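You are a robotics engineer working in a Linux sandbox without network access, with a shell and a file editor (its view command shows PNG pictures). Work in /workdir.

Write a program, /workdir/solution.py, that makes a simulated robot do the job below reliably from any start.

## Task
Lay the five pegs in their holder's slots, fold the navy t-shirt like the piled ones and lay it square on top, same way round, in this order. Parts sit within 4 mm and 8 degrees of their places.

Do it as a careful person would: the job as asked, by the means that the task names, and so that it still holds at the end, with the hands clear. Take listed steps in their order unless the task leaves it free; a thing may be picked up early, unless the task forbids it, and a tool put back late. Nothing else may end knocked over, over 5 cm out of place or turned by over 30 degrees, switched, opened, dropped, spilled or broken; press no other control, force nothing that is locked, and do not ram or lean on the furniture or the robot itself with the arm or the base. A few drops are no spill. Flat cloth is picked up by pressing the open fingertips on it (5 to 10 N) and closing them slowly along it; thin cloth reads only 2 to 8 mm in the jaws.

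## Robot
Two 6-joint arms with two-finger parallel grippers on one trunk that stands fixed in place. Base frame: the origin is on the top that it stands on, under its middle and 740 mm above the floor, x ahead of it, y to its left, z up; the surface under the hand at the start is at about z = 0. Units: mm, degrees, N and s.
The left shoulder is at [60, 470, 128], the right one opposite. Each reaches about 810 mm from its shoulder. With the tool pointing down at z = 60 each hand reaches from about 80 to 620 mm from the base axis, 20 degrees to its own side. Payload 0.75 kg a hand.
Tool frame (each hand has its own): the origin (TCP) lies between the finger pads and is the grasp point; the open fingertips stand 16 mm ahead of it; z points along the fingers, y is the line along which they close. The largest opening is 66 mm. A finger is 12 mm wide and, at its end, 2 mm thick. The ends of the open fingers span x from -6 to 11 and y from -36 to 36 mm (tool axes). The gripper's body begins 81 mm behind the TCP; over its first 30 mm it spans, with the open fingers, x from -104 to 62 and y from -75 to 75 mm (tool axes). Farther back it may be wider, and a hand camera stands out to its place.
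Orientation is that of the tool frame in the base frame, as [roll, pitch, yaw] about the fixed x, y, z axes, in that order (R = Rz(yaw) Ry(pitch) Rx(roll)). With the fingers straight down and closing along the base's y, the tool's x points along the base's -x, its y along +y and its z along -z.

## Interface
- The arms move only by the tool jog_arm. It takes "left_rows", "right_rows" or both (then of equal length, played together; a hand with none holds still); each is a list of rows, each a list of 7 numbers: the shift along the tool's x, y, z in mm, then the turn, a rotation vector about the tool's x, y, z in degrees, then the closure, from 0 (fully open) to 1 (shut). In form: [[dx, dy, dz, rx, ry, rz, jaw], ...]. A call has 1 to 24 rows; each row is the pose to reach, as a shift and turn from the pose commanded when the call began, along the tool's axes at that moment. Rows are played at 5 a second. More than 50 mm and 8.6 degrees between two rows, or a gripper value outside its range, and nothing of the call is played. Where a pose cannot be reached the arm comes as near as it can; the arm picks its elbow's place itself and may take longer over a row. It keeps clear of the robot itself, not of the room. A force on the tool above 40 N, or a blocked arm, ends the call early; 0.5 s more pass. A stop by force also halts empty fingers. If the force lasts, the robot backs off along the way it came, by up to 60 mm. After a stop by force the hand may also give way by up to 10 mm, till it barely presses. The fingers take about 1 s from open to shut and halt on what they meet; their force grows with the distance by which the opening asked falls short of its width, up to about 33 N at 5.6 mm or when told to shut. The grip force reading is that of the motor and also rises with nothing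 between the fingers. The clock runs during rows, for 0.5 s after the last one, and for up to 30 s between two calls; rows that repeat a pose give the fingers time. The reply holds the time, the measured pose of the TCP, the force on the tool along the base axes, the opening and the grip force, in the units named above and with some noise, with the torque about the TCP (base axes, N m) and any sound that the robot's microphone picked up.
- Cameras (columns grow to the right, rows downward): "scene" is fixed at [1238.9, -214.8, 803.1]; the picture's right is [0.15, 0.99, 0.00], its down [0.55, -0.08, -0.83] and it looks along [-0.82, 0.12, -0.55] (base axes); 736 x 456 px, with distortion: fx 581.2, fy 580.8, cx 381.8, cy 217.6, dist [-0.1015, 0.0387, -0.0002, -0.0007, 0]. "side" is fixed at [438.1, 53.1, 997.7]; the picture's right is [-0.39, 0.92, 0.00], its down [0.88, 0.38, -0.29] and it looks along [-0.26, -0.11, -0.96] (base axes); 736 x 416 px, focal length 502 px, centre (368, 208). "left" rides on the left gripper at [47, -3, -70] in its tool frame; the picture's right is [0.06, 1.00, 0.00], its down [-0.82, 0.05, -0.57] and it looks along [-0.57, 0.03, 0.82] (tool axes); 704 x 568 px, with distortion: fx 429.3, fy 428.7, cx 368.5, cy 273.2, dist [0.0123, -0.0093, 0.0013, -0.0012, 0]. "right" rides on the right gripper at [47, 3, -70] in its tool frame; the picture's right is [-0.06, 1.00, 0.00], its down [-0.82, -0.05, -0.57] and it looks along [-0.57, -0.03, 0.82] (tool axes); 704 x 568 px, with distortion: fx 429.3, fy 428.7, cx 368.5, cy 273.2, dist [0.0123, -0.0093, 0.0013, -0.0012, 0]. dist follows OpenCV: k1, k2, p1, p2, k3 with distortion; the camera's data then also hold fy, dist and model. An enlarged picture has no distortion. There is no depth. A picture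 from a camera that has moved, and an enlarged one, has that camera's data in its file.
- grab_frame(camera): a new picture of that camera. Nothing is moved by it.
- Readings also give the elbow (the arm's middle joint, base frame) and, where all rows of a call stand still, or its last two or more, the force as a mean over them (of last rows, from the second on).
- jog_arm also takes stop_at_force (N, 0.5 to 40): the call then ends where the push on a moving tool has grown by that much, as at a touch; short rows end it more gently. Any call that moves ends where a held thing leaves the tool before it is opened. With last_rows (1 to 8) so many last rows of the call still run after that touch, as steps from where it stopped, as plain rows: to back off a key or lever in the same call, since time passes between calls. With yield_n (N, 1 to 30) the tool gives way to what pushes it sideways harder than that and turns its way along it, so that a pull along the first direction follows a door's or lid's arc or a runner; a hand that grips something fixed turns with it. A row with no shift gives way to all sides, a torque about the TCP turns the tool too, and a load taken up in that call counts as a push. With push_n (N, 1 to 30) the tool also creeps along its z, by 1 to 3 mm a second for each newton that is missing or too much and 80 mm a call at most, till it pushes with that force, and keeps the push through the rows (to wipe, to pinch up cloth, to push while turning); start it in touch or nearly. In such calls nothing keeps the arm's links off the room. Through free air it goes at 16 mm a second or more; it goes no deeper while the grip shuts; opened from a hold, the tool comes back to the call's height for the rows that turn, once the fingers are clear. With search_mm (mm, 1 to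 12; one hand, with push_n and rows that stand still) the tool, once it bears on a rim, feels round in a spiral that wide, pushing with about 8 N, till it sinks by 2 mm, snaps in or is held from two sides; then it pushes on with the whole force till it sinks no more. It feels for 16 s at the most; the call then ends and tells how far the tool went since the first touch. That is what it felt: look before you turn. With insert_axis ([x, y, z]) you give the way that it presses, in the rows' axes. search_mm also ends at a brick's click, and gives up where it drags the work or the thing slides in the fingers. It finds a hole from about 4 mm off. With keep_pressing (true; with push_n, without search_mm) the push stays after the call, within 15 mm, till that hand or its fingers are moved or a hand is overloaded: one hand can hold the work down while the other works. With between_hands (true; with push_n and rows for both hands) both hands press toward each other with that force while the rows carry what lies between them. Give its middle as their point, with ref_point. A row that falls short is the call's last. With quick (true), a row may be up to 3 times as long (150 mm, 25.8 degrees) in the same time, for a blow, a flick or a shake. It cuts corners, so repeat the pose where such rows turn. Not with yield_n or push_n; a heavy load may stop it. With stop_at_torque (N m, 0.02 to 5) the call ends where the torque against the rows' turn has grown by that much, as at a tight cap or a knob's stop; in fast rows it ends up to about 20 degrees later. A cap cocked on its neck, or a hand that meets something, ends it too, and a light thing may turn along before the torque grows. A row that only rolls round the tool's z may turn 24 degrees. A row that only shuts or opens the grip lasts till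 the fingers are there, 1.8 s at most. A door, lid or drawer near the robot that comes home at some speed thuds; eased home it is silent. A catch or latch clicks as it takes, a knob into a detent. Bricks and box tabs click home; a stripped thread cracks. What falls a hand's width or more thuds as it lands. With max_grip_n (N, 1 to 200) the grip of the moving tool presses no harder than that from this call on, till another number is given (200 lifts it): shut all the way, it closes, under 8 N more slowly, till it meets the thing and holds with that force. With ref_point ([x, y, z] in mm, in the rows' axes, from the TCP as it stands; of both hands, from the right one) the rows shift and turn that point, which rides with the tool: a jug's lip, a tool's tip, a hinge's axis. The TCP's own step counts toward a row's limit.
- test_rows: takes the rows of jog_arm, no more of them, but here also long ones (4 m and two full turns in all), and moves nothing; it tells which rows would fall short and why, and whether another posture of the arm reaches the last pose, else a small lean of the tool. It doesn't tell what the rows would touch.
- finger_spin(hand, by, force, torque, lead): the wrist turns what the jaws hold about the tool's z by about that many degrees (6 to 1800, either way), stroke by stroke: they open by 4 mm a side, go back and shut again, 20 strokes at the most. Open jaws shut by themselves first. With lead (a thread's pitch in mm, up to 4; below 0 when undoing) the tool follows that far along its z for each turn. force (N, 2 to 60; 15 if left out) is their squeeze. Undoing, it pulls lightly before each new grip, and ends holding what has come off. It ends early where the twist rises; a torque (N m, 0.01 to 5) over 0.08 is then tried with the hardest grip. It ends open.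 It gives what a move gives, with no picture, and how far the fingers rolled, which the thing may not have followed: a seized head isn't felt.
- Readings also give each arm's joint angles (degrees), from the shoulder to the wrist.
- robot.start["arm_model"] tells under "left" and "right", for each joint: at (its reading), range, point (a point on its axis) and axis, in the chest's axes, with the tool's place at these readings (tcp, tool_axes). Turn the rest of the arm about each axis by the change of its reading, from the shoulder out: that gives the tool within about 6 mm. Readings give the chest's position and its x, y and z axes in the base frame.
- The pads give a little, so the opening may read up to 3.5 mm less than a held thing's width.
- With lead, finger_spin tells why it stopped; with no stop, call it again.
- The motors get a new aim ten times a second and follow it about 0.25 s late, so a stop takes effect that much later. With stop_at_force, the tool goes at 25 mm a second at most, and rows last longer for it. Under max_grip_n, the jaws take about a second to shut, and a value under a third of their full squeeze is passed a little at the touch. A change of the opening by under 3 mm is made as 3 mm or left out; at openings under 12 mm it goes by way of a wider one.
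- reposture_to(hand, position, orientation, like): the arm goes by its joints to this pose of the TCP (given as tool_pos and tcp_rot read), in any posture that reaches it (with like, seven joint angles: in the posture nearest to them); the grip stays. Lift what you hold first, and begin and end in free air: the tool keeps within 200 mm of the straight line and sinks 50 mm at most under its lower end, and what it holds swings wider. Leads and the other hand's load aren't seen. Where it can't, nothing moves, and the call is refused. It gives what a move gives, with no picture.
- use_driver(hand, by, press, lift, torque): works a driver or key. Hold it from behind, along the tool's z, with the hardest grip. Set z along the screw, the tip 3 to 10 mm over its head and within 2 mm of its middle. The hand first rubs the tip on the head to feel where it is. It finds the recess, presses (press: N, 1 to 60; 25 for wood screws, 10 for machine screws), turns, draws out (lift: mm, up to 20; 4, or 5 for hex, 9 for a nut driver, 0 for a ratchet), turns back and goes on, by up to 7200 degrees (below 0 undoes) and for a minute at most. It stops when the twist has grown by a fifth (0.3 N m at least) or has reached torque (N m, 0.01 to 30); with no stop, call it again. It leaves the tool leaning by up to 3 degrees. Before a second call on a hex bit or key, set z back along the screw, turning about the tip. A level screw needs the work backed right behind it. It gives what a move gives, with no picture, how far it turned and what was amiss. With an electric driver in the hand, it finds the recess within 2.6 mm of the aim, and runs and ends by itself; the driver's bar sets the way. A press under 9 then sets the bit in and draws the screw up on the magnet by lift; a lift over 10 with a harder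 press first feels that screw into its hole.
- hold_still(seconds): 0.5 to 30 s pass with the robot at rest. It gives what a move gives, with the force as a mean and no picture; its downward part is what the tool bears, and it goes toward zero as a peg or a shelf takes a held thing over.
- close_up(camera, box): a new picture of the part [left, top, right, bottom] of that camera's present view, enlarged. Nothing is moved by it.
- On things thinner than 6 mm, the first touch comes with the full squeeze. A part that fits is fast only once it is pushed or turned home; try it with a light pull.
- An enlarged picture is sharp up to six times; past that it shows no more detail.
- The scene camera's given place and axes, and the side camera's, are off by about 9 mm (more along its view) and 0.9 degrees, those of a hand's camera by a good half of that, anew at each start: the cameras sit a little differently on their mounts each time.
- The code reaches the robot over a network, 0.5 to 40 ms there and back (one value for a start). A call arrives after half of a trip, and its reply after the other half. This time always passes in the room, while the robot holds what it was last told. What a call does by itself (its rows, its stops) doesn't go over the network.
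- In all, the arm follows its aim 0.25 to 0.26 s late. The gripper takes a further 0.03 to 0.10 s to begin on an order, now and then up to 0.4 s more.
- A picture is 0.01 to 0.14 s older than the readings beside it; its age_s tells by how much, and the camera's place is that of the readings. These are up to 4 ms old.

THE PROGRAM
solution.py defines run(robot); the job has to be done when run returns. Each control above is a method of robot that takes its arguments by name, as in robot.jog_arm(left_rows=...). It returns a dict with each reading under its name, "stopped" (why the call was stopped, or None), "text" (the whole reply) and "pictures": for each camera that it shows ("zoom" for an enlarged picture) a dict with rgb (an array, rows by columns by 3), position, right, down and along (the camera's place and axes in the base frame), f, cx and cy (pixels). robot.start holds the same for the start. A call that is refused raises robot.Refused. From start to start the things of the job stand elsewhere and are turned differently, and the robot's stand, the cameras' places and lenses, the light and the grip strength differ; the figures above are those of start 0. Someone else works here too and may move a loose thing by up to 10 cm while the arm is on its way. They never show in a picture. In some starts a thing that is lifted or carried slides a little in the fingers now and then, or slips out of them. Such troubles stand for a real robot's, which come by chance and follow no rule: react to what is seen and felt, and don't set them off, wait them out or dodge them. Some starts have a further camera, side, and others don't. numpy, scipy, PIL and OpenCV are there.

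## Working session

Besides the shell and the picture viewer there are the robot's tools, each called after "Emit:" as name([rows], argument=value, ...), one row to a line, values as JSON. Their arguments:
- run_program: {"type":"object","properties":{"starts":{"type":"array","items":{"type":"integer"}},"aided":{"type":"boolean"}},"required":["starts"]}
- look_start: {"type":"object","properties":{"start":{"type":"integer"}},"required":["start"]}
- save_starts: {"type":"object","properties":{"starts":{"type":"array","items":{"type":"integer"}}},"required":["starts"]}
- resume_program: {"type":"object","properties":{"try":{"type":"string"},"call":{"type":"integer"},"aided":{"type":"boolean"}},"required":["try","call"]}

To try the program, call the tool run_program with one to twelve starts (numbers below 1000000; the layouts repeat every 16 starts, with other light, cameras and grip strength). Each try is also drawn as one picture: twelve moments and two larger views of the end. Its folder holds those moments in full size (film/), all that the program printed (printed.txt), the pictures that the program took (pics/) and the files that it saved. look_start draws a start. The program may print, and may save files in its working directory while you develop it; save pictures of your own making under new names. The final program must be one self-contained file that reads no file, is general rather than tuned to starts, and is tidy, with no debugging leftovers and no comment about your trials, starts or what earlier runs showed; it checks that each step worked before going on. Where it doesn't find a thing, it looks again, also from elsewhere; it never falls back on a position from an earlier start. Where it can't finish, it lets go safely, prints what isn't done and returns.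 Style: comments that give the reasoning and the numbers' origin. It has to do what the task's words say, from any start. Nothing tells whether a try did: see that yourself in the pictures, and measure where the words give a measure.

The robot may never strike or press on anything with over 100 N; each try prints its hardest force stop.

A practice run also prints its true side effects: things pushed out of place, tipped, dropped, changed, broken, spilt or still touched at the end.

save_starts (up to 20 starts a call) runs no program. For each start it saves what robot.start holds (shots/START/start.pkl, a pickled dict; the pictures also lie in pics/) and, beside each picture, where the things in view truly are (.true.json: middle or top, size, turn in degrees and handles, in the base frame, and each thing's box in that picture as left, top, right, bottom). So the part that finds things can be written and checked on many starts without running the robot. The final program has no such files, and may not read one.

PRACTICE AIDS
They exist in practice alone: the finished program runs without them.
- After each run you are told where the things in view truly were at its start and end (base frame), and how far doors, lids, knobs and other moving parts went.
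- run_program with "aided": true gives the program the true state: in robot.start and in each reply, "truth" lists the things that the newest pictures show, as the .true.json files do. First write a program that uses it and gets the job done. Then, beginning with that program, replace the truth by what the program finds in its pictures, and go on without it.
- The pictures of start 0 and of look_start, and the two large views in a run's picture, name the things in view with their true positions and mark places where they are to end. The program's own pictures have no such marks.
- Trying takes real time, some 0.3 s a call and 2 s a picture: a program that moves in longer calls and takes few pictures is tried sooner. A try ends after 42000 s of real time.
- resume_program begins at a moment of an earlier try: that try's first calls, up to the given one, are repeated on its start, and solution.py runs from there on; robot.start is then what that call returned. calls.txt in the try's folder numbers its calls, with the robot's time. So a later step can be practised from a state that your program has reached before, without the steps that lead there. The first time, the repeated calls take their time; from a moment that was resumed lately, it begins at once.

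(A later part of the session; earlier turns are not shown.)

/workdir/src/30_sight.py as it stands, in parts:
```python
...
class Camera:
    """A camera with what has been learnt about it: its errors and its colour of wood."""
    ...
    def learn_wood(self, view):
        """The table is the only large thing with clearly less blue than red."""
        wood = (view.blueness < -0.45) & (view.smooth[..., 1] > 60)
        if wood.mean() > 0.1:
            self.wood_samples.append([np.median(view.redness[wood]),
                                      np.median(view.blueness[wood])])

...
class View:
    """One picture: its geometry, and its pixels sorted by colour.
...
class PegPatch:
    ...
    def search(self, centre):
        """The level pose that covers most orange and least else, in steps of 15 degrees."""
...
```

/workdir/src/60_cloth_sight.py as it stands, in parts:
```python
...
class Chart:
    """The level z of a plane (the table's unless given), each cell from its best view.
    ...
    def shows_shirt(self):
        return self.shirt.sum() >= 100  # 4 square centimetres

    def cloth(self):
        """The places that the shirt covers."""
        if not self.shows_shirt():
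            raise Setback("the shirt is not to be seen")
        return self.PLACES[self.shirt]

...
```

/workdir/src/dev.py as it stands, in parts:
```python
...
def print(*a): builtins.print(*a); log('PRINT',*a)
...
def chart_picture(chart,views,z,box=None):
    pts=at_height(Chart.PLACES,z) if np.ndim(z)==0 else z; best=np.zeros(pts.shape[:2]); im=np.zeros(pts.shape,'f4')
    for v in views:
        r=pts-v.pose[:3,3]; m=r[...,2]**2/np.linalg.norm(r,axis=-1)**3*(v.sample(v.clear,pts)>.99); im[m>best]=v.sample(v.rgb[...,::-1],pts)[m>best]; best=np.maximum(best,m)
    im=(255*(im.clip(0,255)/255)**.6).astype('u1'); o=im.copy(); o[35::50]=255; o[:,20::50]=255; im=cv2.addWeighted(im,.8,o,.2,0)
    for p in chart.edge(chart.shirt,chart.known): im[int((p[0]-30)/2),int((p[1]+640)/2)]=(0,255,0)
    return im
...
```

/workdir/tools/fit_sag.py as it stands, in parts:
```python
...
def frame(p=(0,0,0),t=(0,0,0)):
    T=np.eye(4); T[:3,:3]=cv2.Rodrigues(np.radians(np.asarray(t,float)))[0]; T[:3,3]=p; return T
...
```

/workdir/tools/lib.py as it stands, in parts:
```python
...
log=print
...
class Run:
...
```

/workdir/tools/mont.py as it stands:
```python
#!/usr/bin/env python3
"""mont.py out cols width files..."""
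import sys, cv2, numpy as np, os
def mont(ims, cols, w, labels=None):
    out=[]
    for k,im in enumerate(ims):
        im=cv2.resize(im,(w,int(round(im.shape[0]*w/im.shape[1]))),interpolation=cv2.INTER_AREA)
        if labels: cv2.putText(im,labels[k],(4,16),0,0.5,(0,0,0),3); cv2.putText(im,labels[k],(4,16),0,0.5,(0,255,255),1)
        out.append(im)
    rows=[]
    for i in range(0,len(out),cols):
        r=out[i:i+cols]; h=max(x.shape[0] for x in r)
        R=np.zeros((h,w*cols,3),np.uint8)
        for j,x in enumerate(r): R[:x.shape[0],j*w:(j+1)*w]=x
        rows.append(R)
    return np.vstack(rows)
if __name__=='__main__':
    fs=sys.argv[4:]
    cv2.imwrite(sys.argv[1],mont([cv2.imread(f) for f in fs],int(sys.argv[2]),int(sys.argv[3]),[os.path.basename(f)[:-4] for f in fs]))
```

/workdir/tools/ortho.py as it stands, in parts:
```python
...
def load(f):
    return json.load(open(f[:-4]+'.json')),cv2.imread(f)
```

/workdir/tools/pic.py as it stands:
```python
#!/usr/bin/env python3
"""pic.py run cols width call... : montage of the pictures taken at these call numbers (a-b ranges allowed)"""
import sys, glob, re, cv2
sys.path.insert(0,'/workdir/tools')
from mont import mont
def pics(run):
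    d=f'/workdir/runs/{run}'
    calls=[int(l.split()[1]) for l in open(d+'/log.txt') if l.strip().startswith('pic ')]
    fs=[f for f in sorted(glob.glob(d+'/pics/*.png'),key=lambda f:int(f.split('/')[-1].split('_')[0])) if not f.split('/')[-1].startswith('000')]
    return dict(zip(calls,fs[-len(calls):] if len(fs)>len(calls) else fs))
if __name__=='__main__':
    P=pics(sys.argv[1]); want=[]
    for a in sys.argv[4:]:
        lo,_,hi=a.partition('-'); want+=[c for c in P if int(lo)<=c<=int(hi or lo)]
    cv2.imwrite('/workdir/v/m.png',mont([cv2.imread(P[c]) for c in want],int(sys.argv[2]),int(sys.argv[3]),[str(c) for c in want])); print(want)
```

View /workdir/runs/073_start67/film.png

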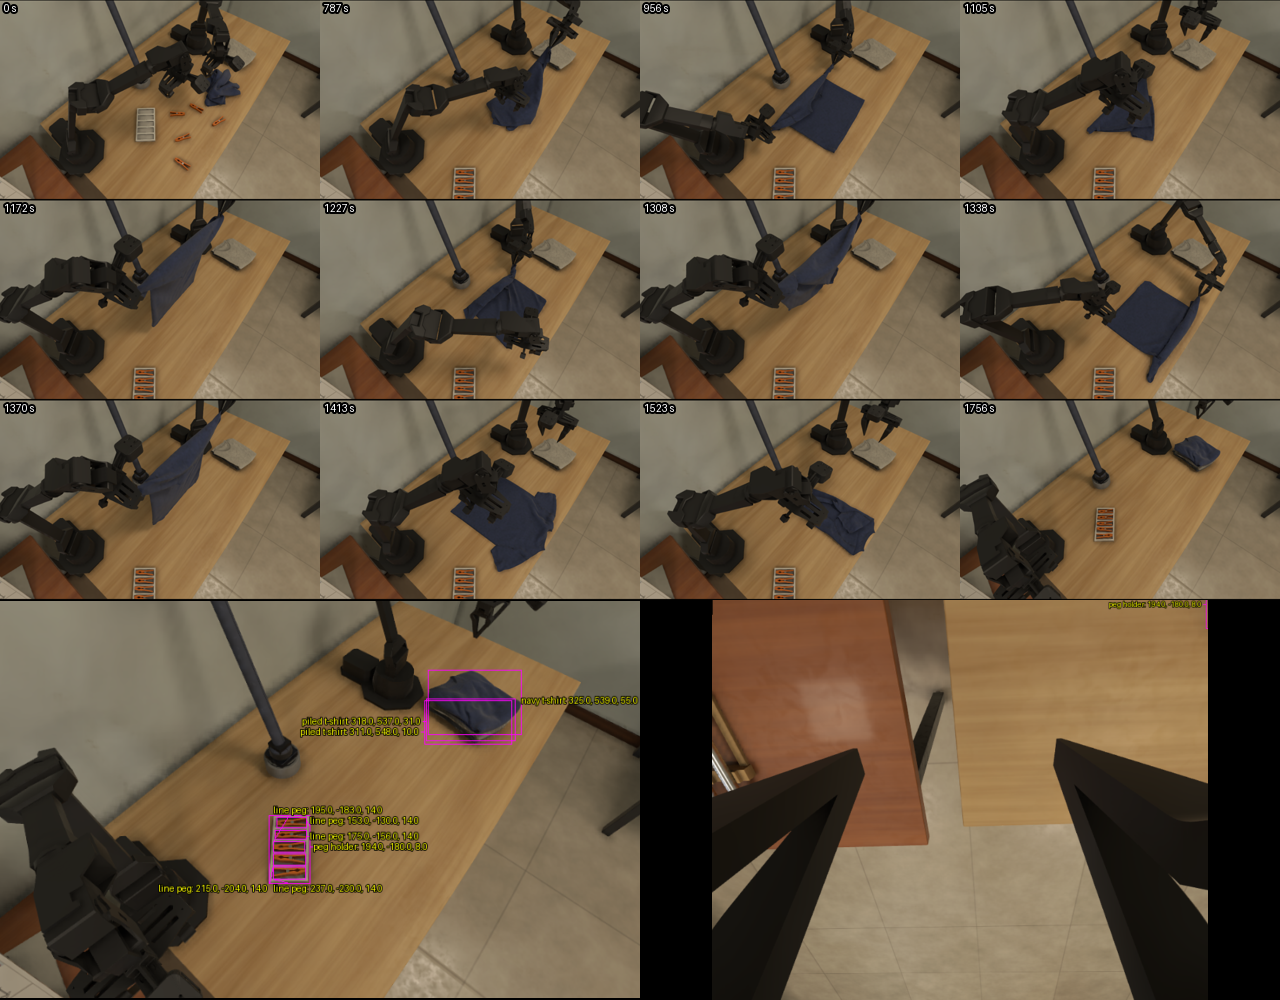

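View /workdir/runs/073_start70/film.png

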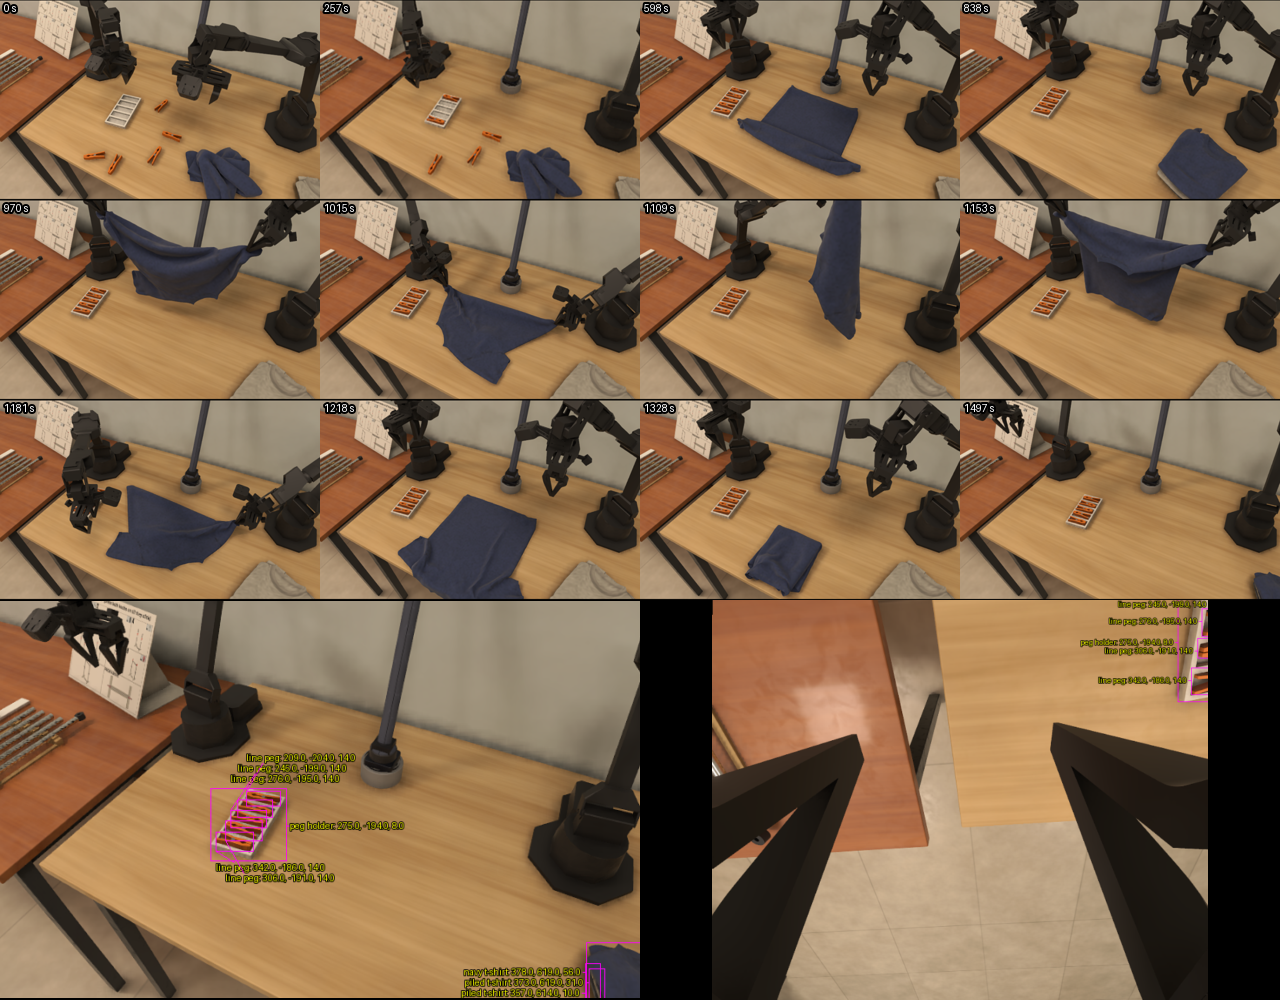

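```bash
cd /workdir; cat runs/073_start64/printed.txt runs/073_start75/printed.txt; cat > tools/last.py <<'EOF'
"""last.py 0NN: last two left-hand views (pile) and last right-hand view (holder) of each finished try"""
import sys,glob,os,cv2
sys.path.insert(0,'/workdir/tools')
from mont import mont
ims=[];names=[];dead=[];dn=[]
for d in sorted(glob.glob(f'/workdir/runs/{sys.argv[1]}_*')):
    F=lambda c:sorted(glob.glob(d+f'/pics/*{c}.png'),key=lambda f:int(os.path.basename(f).split('_')[0]))
    if not os.path.exists(d+'/calls.txt'):
        if F(''): dead.append(cv2.imread(F('')[-1])); dn.append(d[-2:]+' '+os.path.basename(F('')[-1]))
        continue
    for f in F('left')[-2:]+F('right')[-1:]:
        ims.append((255*(cv2.imread(f)/255)**.7).astype('u1')); names.append(d.split('start')[1]+' '+os.path.basename(f))
cv2.imwrite('/workdir/v/m.png',mont(ims,3 if len(ims)<10 else 6,520 if len(ims)<10 else 330,names))
if dead: cv2.imwrite('/workdir/v/dead.png',mont(dead,5,360,dn))
EOF
python3 tools/last.py 073; for d in runs/073*; do echo $d $(stat -c '%y' $d/pics | cut -c12-19) $(ls $d/pics/*.png | sort | sed -n '10p;20p;30p' | xargs stat -c '%z' | cut -c12-19); done;  ls runs/071_start43/pics/*.png | sort | sed -n '1p;10p;20p;30p' | xargs stat -c '%z' | cut -c12-19
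```

```text
Pegs: a peg is no longer where it was
Pegs: the fingers hold no peg
runs/073_start64 20:13:07 20:09:30 20:11:42 20:12:26
runs/073_start65 20:13:07 20:09:07 20:12:11 20:12:56
runs/073_start66 21:35:28 20:09:30 20:11:50 20:12:32
runs/073_start67 23:10:24 20:09:21 20:11:45 20:12:30
runs/073_start68 20:14:42 20:09:13 20:12:11 20:12:44
runs/073_start69 20:13:07 20:09:11 20:12:02 20:12:42
runs/073_start70 22:42:20 20:09:22 20:12:16 20:12:54
runs/073_start71 20:13:02 20:09:22 20:12:07 20:12:55
runs/073_start72 20:16:20 20:09:09 20:12:08 20:12:45
runs/073_start73 20:14:41 20:09:30 20:12:11 20:12:48
runs/073_start74 20:13:03 20:09:10 20:12:09 20:12:49
runs/073_start75 20:13:07 20:09:18 20:11:40 20:12:23
11:58:36
11:59:06
12:00:51
12:01:34
```

View /workdir/v/m.png

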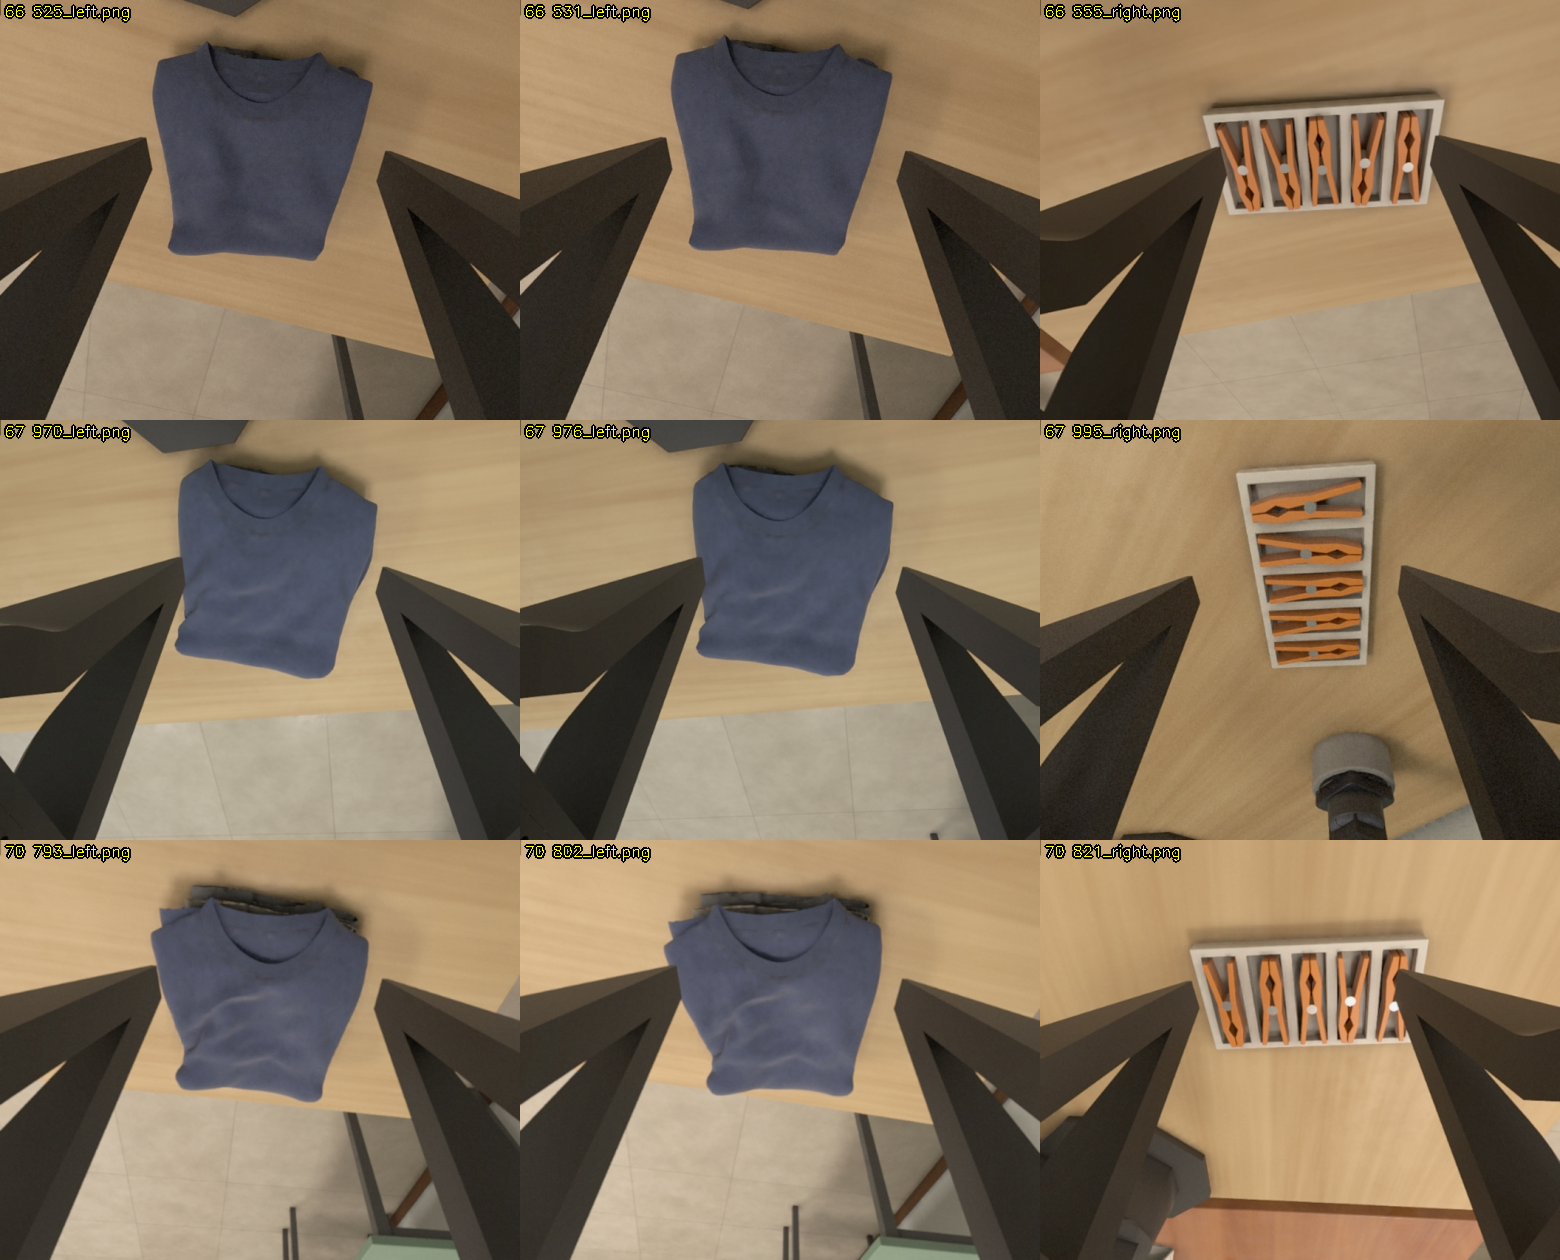

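View /workdir/v/dead.png

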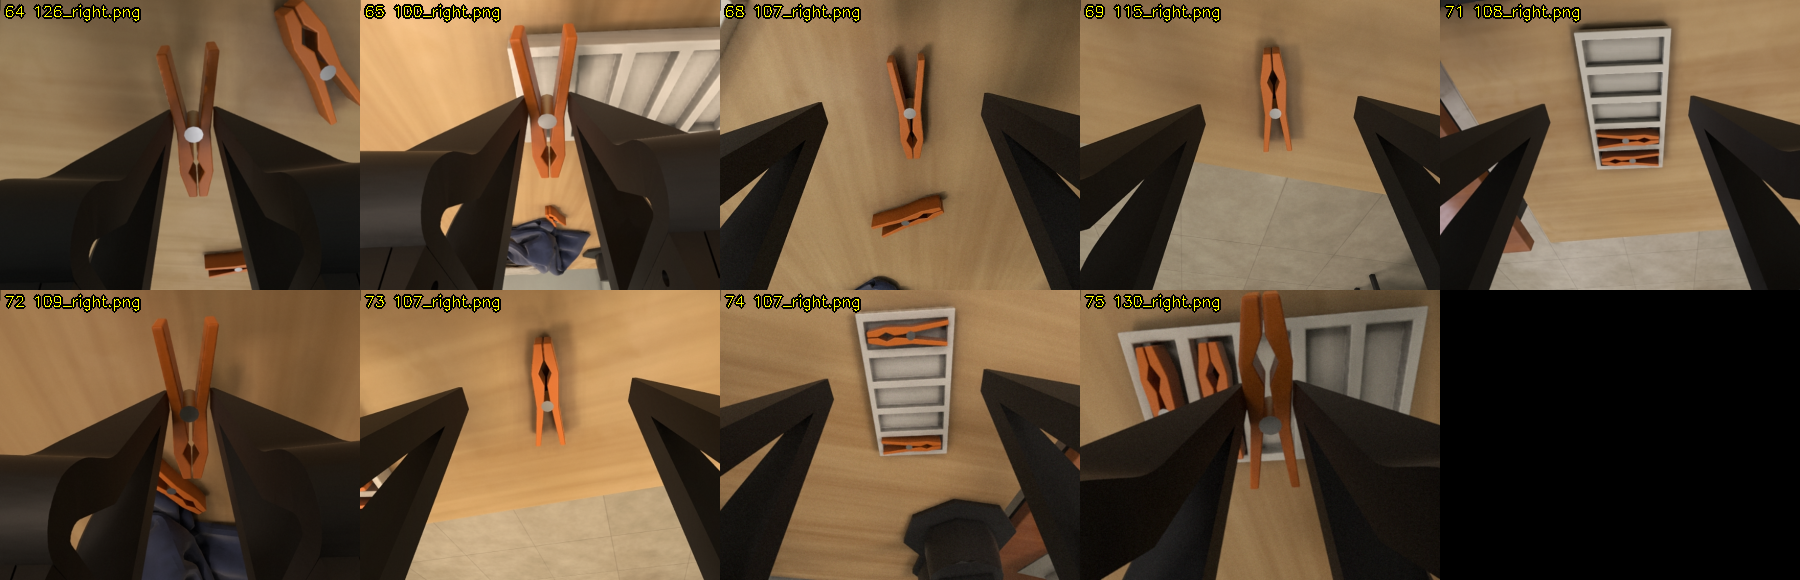

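```bash
cd /workdir
cat > tools/t_hang.py <<'EOF'
exec(open('/workdir/tools/lib.py').read())
d='/workdir/runs/'+sys.argv[1]; cam=Camera('scene')
F=sorted(glob.glob(d+'/pics/*.png'),key=lambda f:int(os.path.basename(f).split('_')[0]))
def view(f):
    p=json.load(open(f[:-4]+'.json')); p['rgb']=cv2.imread(f)[...,::-1].copy(); return View(cam,p)
cam.learn_wood(view(d+'/pics/000_scene.png')); ims=[];names=[]
num=lambda f:int(os.path.basename(f).split('_')[0])
for a,f in zip(F,F[1:]):
    if 'scene' in f and num(f)>200 and num(f)-num(a)>1:
        v=view(f); c=Chart([v],0,frame((250,0,0),(0,-90,0)))
        if not c.shows_shirt(): continue
        P=c.cloth(); h=P[:,0]-P[:,0].min(); w=np.mean([(h==k).sum() for k in(40,50,60)])*2
        ims.append(v.rgb[:400,150:650,::-1].copy()); names.append('%d w%d z%d'%(num(f),w,P[:,0].min()))
print(names); cv2.imwrite('/workdir/v/m.png',mont(ims,9,220,names))
EOF
python3 tools/t_hang.py 073_start67; cat runs/073_start67/pics/000_scene.json
```

```text
['245 w475 z30', '247 w11 z512', '250 w518 z30', '252 w10 z468', '266 w413 z30', '268 w610 z30', '279 w118 z170', '281 w389 z30', '302 w477 z30', '304 w10 z466', '307 w477 z30', '309 w8 z468', '323 w240 z30', '325 w10 z468', '328 w247 z30', '330 w10 z466', '344 w335 z30', '346 w10 z468', '349 w424 z30', '351 w11 z470', '365 w388 z30', '367 w614 z30', '378 w261 z172', '393 w198 z182', '395 w359 z30', '418 w232 z30', '420 w10 z466', '423 w405 z30', '425 w260 z30', '438 w74 z134', '440 w366 z30', '452 w38 z66', '454 w320 z30', '466 w90 z104', '468 w363 z30', '480 w199 z90', '482 w281 z76', '495 w197 z118', '497 w400 z30', '509 w241 z96', '511 w210 z52', '513 w318 z30', '525 w86 z146', '527 w308 z30', '539 w184 z124', '541 w316 z30', '571 w628 z30', '573 w10 z466', '584 w120 z142', '586 w374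 z30', '598 w227 z98', '600 w278 z68', '602 w318 z30', '614 w90 z152', '616 w277 z30', '639 w343 z30', '641 w579 z30', '652 w177 z132', '654 w406 z30', '666 w140 z104', '668 w322 z30', '682 w79 z134', '684 w351 z30', '696 w171 z144', '698 w320 z30', '710 w84 z164', '712 w212 z30', '735 w352 z30', '737 w632 z30', '748 w97 z132', '750 w380 z30', '762 w287 z86', '775 w198 z152', '777 w402 z30', '789 w216 z84', '791 w323 z60']
{"position": [502.9, -404.3, 843.6], "right": [0.77, 0.638, 0.0], "down": [0.5319, -0.642, -0.5522], "along": [-0.3523, 0.4252, -0.8337], "f": 422.5, "cx": 381.8, "cy": 217.6, "fy": 422.2, "dist": [-0.1015, 0.0387, -0.0002, -0.0007, 0], "model": "radial", "age_s": 0.046}
```

View /workdir/v/m.png

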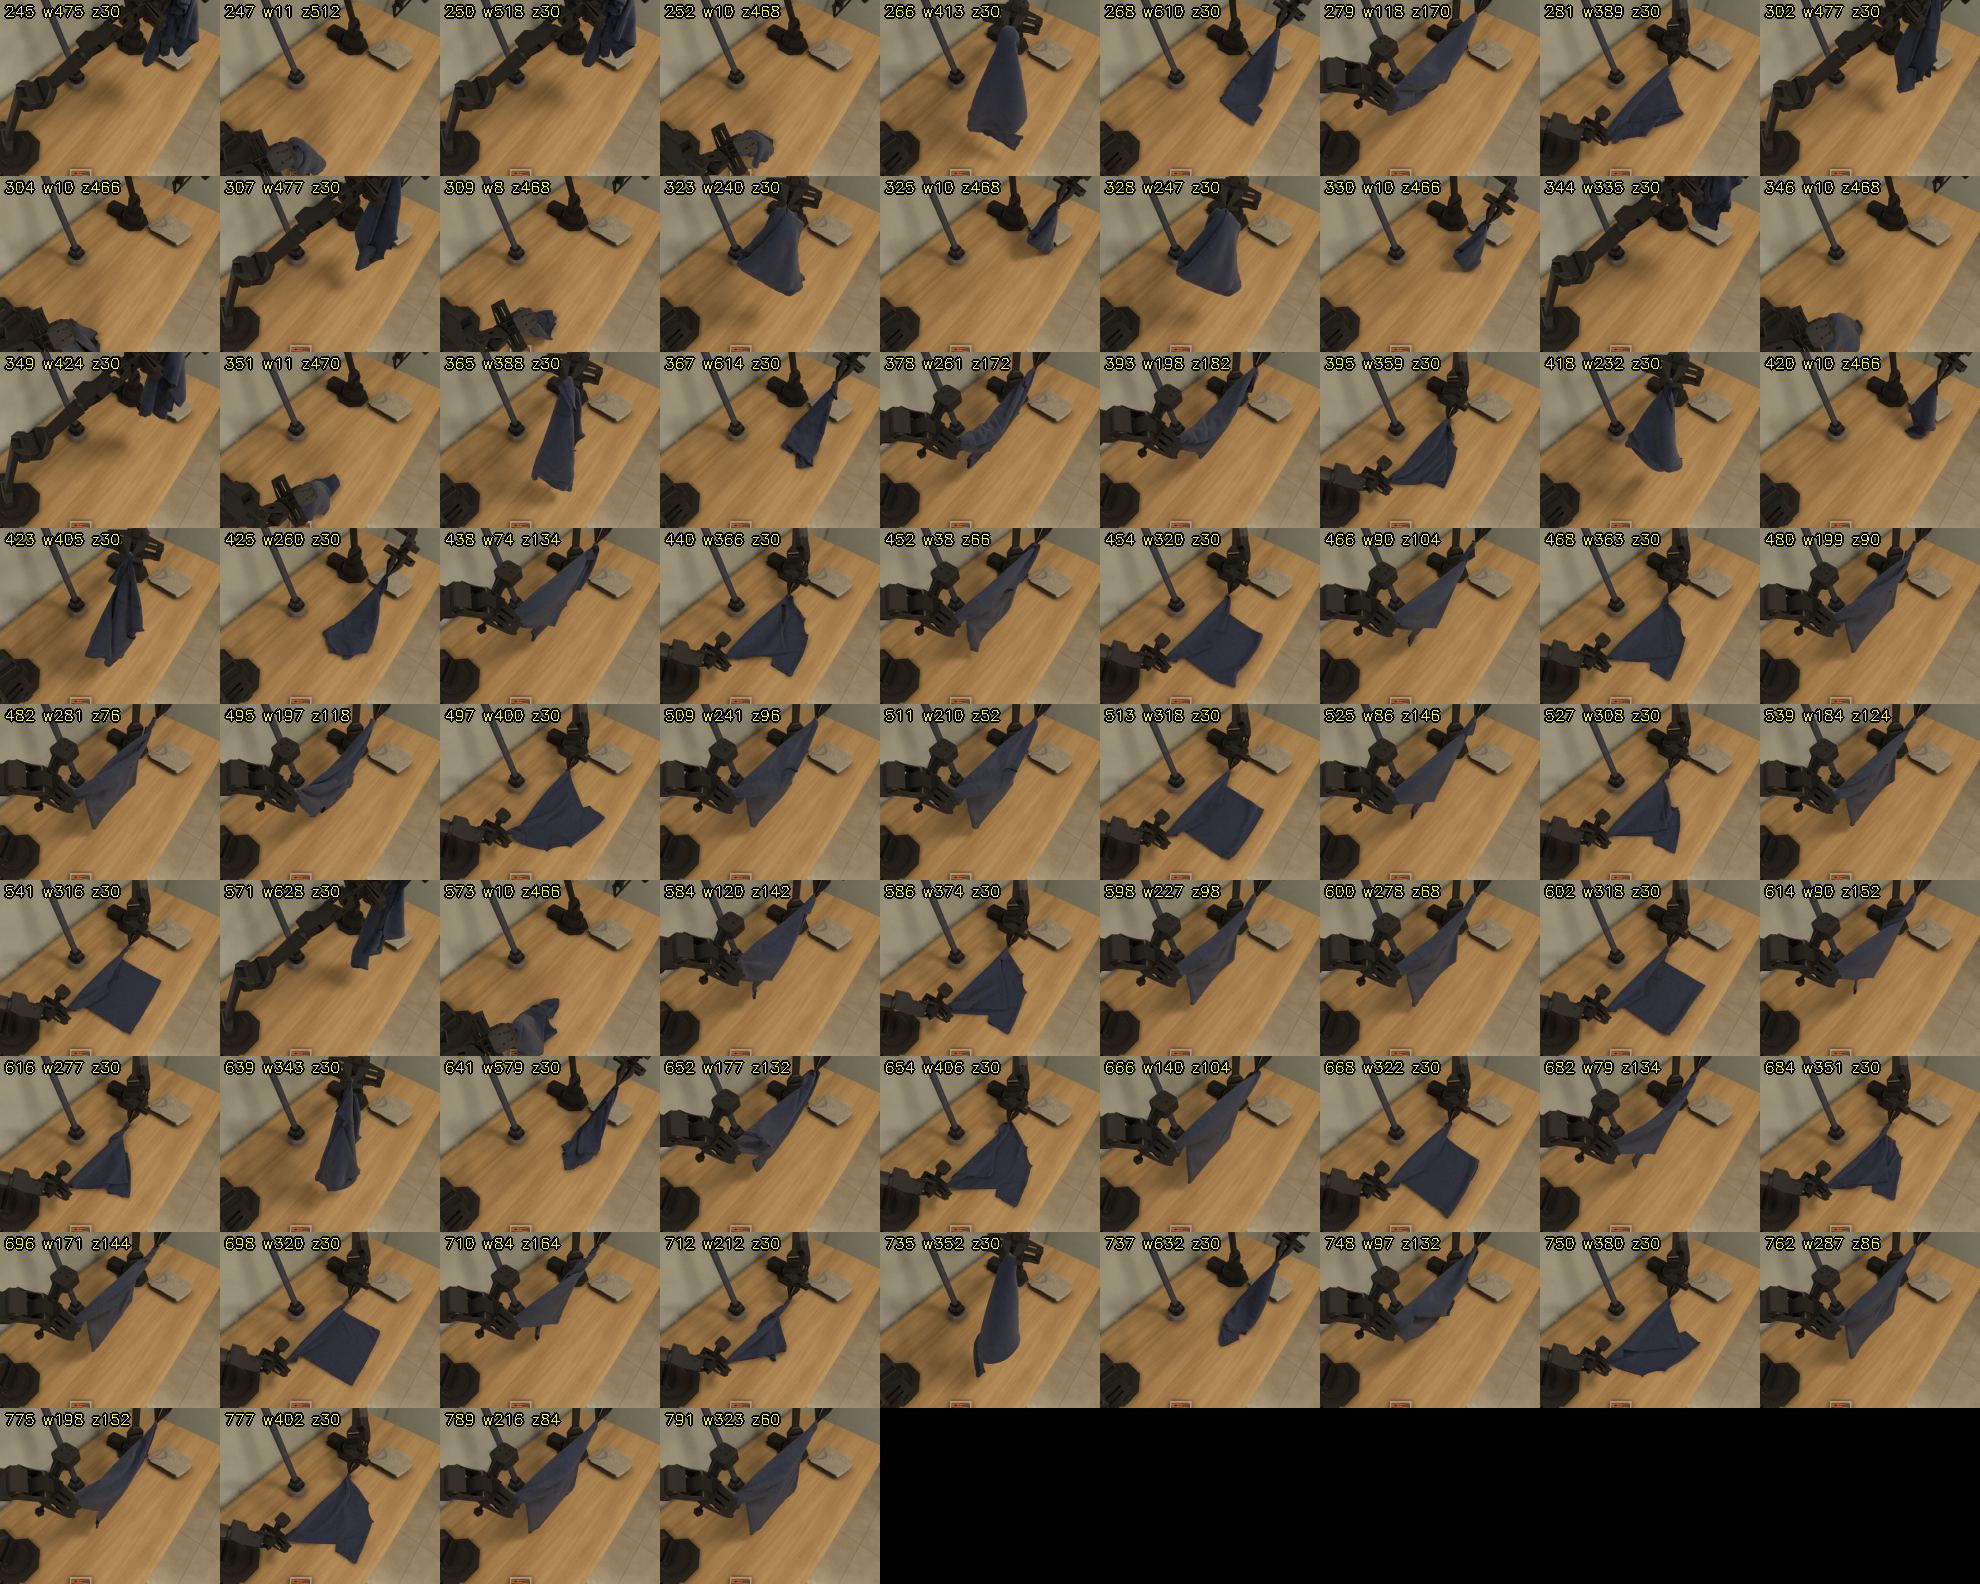

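Emit:
save_starts(starts=[100,101,102,103,104,105,106,107,108,109,110,111,112,113,114,115,116,117,118,119])

```text
shots/100: start.pkl, pics/000_scene.true.json, pics/000_right.true.json, pics/000_left.true.json, pics/000_side.true.json
shots/101: start.pkl, pics/000_scene.true.json, pics/000_right.true.json, pics/000_left.true.json, pics/000_side.true.json
shots/102: start.pkl, pics/000_scene.true.json, pics/000_right.true.json, pics/000_left.true.json, pics/000_side.true.json
shots/103: start.pkl, pics/000_scene.true.json, pics/000_right.true.json, pics/000_left.true.json, pics/000_side.true.json
shots/104: start.pkl, pics/000_scene.true.json, pics/000_right.true.json, pics/000_left.true.json, pics/000_side.true.json
shots/105: start.pkl, pics/000_scene.true.json, pics/000_right.true.json, pics/000_left.true.json, pics/000_side.true.json
shots/106: start.pkl, pics/000_scene.true.json, pics/000_right.true.json, pics/000_left.true.json, pics/000_side.true.json
shots/107: start.pkl, pics/000_scene.true.json, pics/000_right.true.json, pics/000_left.true.json, pics/000_side.true.json
shots/108: start.pkl, pics/000_scene.true.json, pics/000_right.true.json, pics/000_left.true.json, pics/000_side.true.json
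shots/109: start.pkl, pics/000_scene.true.json, pics/000_right.true.json, pics/000_left.true.json, pics/000_side.true.json
shots/110: start.pkl, pics/000_scene.true.json, pics/000_right.true.json, pics/000_left.true.json, pics/000_side.true.json
shots/111: start.pkl, pics/000_scene.true.json, pics/000_right.true.json, pics/000_left.true.json, pics/000_side.true.json
shots/112: start.pkl, pics/000_scene.true.json, pics/000_right.true.json, pics/000_left.true.json, pics/000_side.true.json
shots/113: start.pkl, pics/000_scene.true.json, pics/000_right.true.json, pics/000_left.true.json, pics/000_side.true.json
shots/114: start.pkl, pics/000_scene.true.json, pics/000_right.true.json, pics/000_left.true.json, pics/000_side.true.json
shots/115: start.pkl, pics/000_scene.true.json, pics/000_right.true.json, pics/000_left.true.json, pics/000_side.true.json
shots/116: start.pkl, pics/000_scene.true.json, pics/000_right.true.json, pics/000_left.true.json, pics/000_side.true.json
shots/117: start.pkl, pics/000_scene.true.json, pics/000_right.true.json, pics/000_left.true.json, pics/000_side.true.json
shots/118: start.pkl, pics/000_scene.true.json, pics/000_right.true.json, pics/000_left.true.json, pics/000_side.true.json
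shots/119: start.pkl, pics/000_scene.true.json, pics/000_right.true.json, pics/000_left.true.json, pics/000_side.true.json
```

```bash
cd /workdir; cat > tools/cams.py <<'EOF'
import glob,json,re,os,numpy as np
C={}
for f in glob.glob('/workdir/runs/*/pics/000_scene.json')+glob.glob('/workdir/shots/*/pics/*scene.json'):
    s=int(re.search(r'(?:start|shots/)(\d+)',f)[1]); C[s]=(json.load(open(f)),os.path.exists(f.replace('scene','side')),f)
if __name__=='__main__':
  for s,(p,side,f) in sorted(C.items(),key=lambda t:t[1][0]['position'][0]):
    x,y,z=p['position']; print(s,s%16,[int(v) for v in p['position']],int(p['f']),'az %d'%np.degrees(np.arctan2(y,x-250)),'side'*side)
EOF
python3 tools/cams.py
```

```text
67 3 [502, -404, 843] 422 az -57 side
32 0 [536, 587, 590] 451 az 63 side
69 5 [634, -547, 776] 412 az -54 side
106 10 [642, 411, 766] 462 az 46 side
28 12 [684, 216, 834] 448 az 26 side
51 3 [685, 446, 674] 483 az 45 side
113 1 [701, -217, 831] 562 az -25 side
1 1 [702, 426, 695] 434 az 43 side
9 9 [723, 113, 836] 581 az 13 side
10 10 [725, -608, 636] 514 az -52 side
108 12 [738, -273, 769] 500 az -29 side
35 3 [740, -728, 943] 581 az -56 side
74 10 [773, -336, 803] 483 az -32 side
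50 2 [782, -461, 568] 572 az -40 side
48 0 [783, -219, 808] 520 az -22 side
71 7 [783, -421, 747] 517 az -38 side
70 6 [794, 264, 733] 515 az 25 side
55 7 [800, -293, 795] 541 az -28 side
3 3 [803, -580, 1020] 581 az -46 side
44 12 [803, -279, 707] 510 az -26 side
102 6 [812, -278, 699] 441 az -26 side
12 12 [822, 319, 669] 480 az 29 side
41 9 [846, 323, 1130] 581 az 28 side
119 7 [846, 303, 670] 491 az 26 side
109 13 [849, -567, 711] 457 az -43 side
8 8 [866, -423, 1155] 581 az -34 side
33 1 [868, 274, 629] 466 az 23 side
6 6 [877, 162, 678] 501 az 14 side
4 4 [881, 180, 657] 581 az 15 side
115 3 [884, 634, 893] 581 az 44 side
75 11 [885, 31, 761] 552 az 2 side
2 2 [885, 380, 601] 527 az 30 side
15 15 [891, -254, 1127] 581 az -21 side
38 6 [898, 143, 655] 502 az 12 side
64 0 [907, -155, 679] 554 az -13 side
105 9 [910, 192, 601] 581 az 16 side
65 1 [914, -198, 620] 581 az -16 side
110 14 [916, -421, 1057] 581 az -32 side
46 14 [917, 7, 1121] 581 az 0 side
112 0 [917, -217, 650] 581 az -18 side
66 2 [920, -210, 618] 532 az -17 side
5 5 [922, -20, 709] 522 az -1 side
101 5 [932, -396, 605] 466 az -30 side
7 7 [936, 180, 633] 541 az 14 side
111 15 [937, 224, 592] 482 az 18 side
114 2 [949, -93, 626] 530 az -7 side
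11 11 [951, 0, 690] 580 az 0 side
42 10 [952, -356, 587] 531 az -26 side
73 9 [957, 390, 1016] 581 az 28 side
45 13 [966, -445, 685] 494 az -31 side
72 8 [967, -113, 645] 563 az -8 side
104 8 [968, -277, 599] 581 az -21 side
43 11 [975, 141, 592] 581 az 11 side
13 13 [980, 49, 831] 526 az 3 side
117 5 [982, 108, 584] 550 az 8 side
100 4 [983, -380, 596] 523 az -27 side
103 7 [994, -155, 601] 581 az -11 side
107 11 [1020, -862, 774] 581 az -48 side
116 4 [1046, -141, 761] 525 az -10 side
14 14 [1068, 435, 806] 581 az 28 side
49 1 [1099, 374, 880] 581 az 23 side
118 6 [1147, 3, 925] 581 az 0 side
31 15 [1174, -259, 861] 581 az -15 side
0 0 [1238, -214, 803] 581 az -12 side
57 9 [1251, -78, 1382] 581 az -4 side
68 4 [1252, 32, 1073] 581 az 1 side
```

```bash
cd /workdir; cat > tools/t_laid.py <<'EOF'
exec(open('/workdir/tools/lib.py').read())
from pic import pics
import re
cases=[]
def raw(name):
    d='/workdir/runs/'+name; cam=Camera('scene')
    def view(n):
        f=d+f'/pics/{n:03d}_scene.png'; p=json.load(open(f[:-4]+'.json')); p['rgb']=cv2.imread(f)[...,::-1].copy(); return View(cam,p)
    cam.learn_wood(view(0)); return view
v=raw('073_start67')
for n in (454,513,541,602,668,698): cases.append(('S67 %d'%n,v(n)))
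for n in (281,395,440,468,497,527,586,616,654,684,712,750,777): cases.append(('67 %d'%n,v(n)))
for run in sorted(glob.glob('/workdir/runs/06[89]_*')+glob.glob('/workdir/runs/07[01]_*')):
    name=os.path.basename(run); P=pics(name); r=Run(name,'room'); last=None
    if len(glob.glob(run+'/pics/*.png'))<50: continue
    for l in open(run+'/log.txt'):
        m=re.match(r'    pic (\d+)',l)
        if m: last=int(m[1])
        if l.startswith('  loose end') and last in P and 'scene' in P[last]: cases.append((name[-2:]+' %d'%last,r.view(P[last])))
rows=[]
for n,v in cases:
    c=Chart([v]); Pl=c.cloth(); d=Pl[:,0].max()-Pl[:,0]; w=[2*int((d==k).sum()) for k in(20,40,50,60,80,100)]
    rows.append((np.mean(w[1:4]),n,int(Pl[:,0].max()),w,chart_picture(c,[v],4.0)[:270,170:470]))
rows.sort(key=lambda t:-t[0]); print(len(rows))
for r in rows[:30]: print(round(r[0]),*r[1:4])
cv2.imwrite('/workdir/v/m.png',mont([r[4] for r in rows[:24]],8,240,['%s w%d x%d'%(r[1],r[0],r[2]) for r in rows[:24]]))
EOF
time python3 tools/t_laid.py
```

```text
108
365 50 381 346 [140, 324, 378, 394, 426, 456]
346 S67 541 444 [260, 346, 346, 346, 346, 346]
344 S67 602 448 [338, 342, 344, 346, 344, 346]
338 S67 513 456 [326, 334, 338, 342, 346, 346]
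337 S67 668 458 [260, 330, 340, 340, 340, 342]
336 S67 454 474 [188, 332, 338, 338, 338, 338]
335 S67 698 450 [190, 316, 342, 346, 348, 346]
317 41 431 360 [216, 294, 326, 330, 344, 336]
312 41 654 458 [288, 302, 312, 322, 326, 330]
301 41 670 418 [134, 280, 308, 316, 320, 322]
299 46 491 334 [200, 256, 312, 330, 354, 380]
297 41 931 346 [176, 274, 298, 320, 398, 416]
291 50 307 322 [170, 276, 294, 304, 330, 364]
282 46 253 372 [178, 258, 282, 306, 338, 338]
282 46 379 340 [122, 226, 288, 332, 410, 440]
276 32 291 342 [66, 224, 286, 318, 358, 394]
268 46 698 338 [234, 256, 264, 284, 336, 376]
266 41 203 398 [192, 256, 266, 276, 308, 336]
264 32 459 372 [58, 258, 264, 270, 302, 336]
260 46 328 366 [150, 244, 258, 278, 332, 330]
258 46 212 408 [170, 252, 256, 266, 288, 312]
252 45 260 474 [180, 244, 250, 262, 282, 310]
250 55 270 454 [134, 244, 248, 258, 278, 310]
248 57 290 444 [146, 236, 250, 258, 282, 306]
247 51 274 372 [70, 212, 258, 272, 304, 332]
247 35 396 456 [176, 238, 244, 258, 284, 276]
246 38 268 416 [116, 216, 250, 272, 336, 336]
245 41 279 412 [142, 210, 256, 268, 296, 326]
245 41 331 472 [140, 228, 248, 258, 282, 312]
244 41 707 374 [50, 198, 258, 276, 304, 412]
real	0m13.282s
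user	0m10.553s
sys	0m3.225s
```

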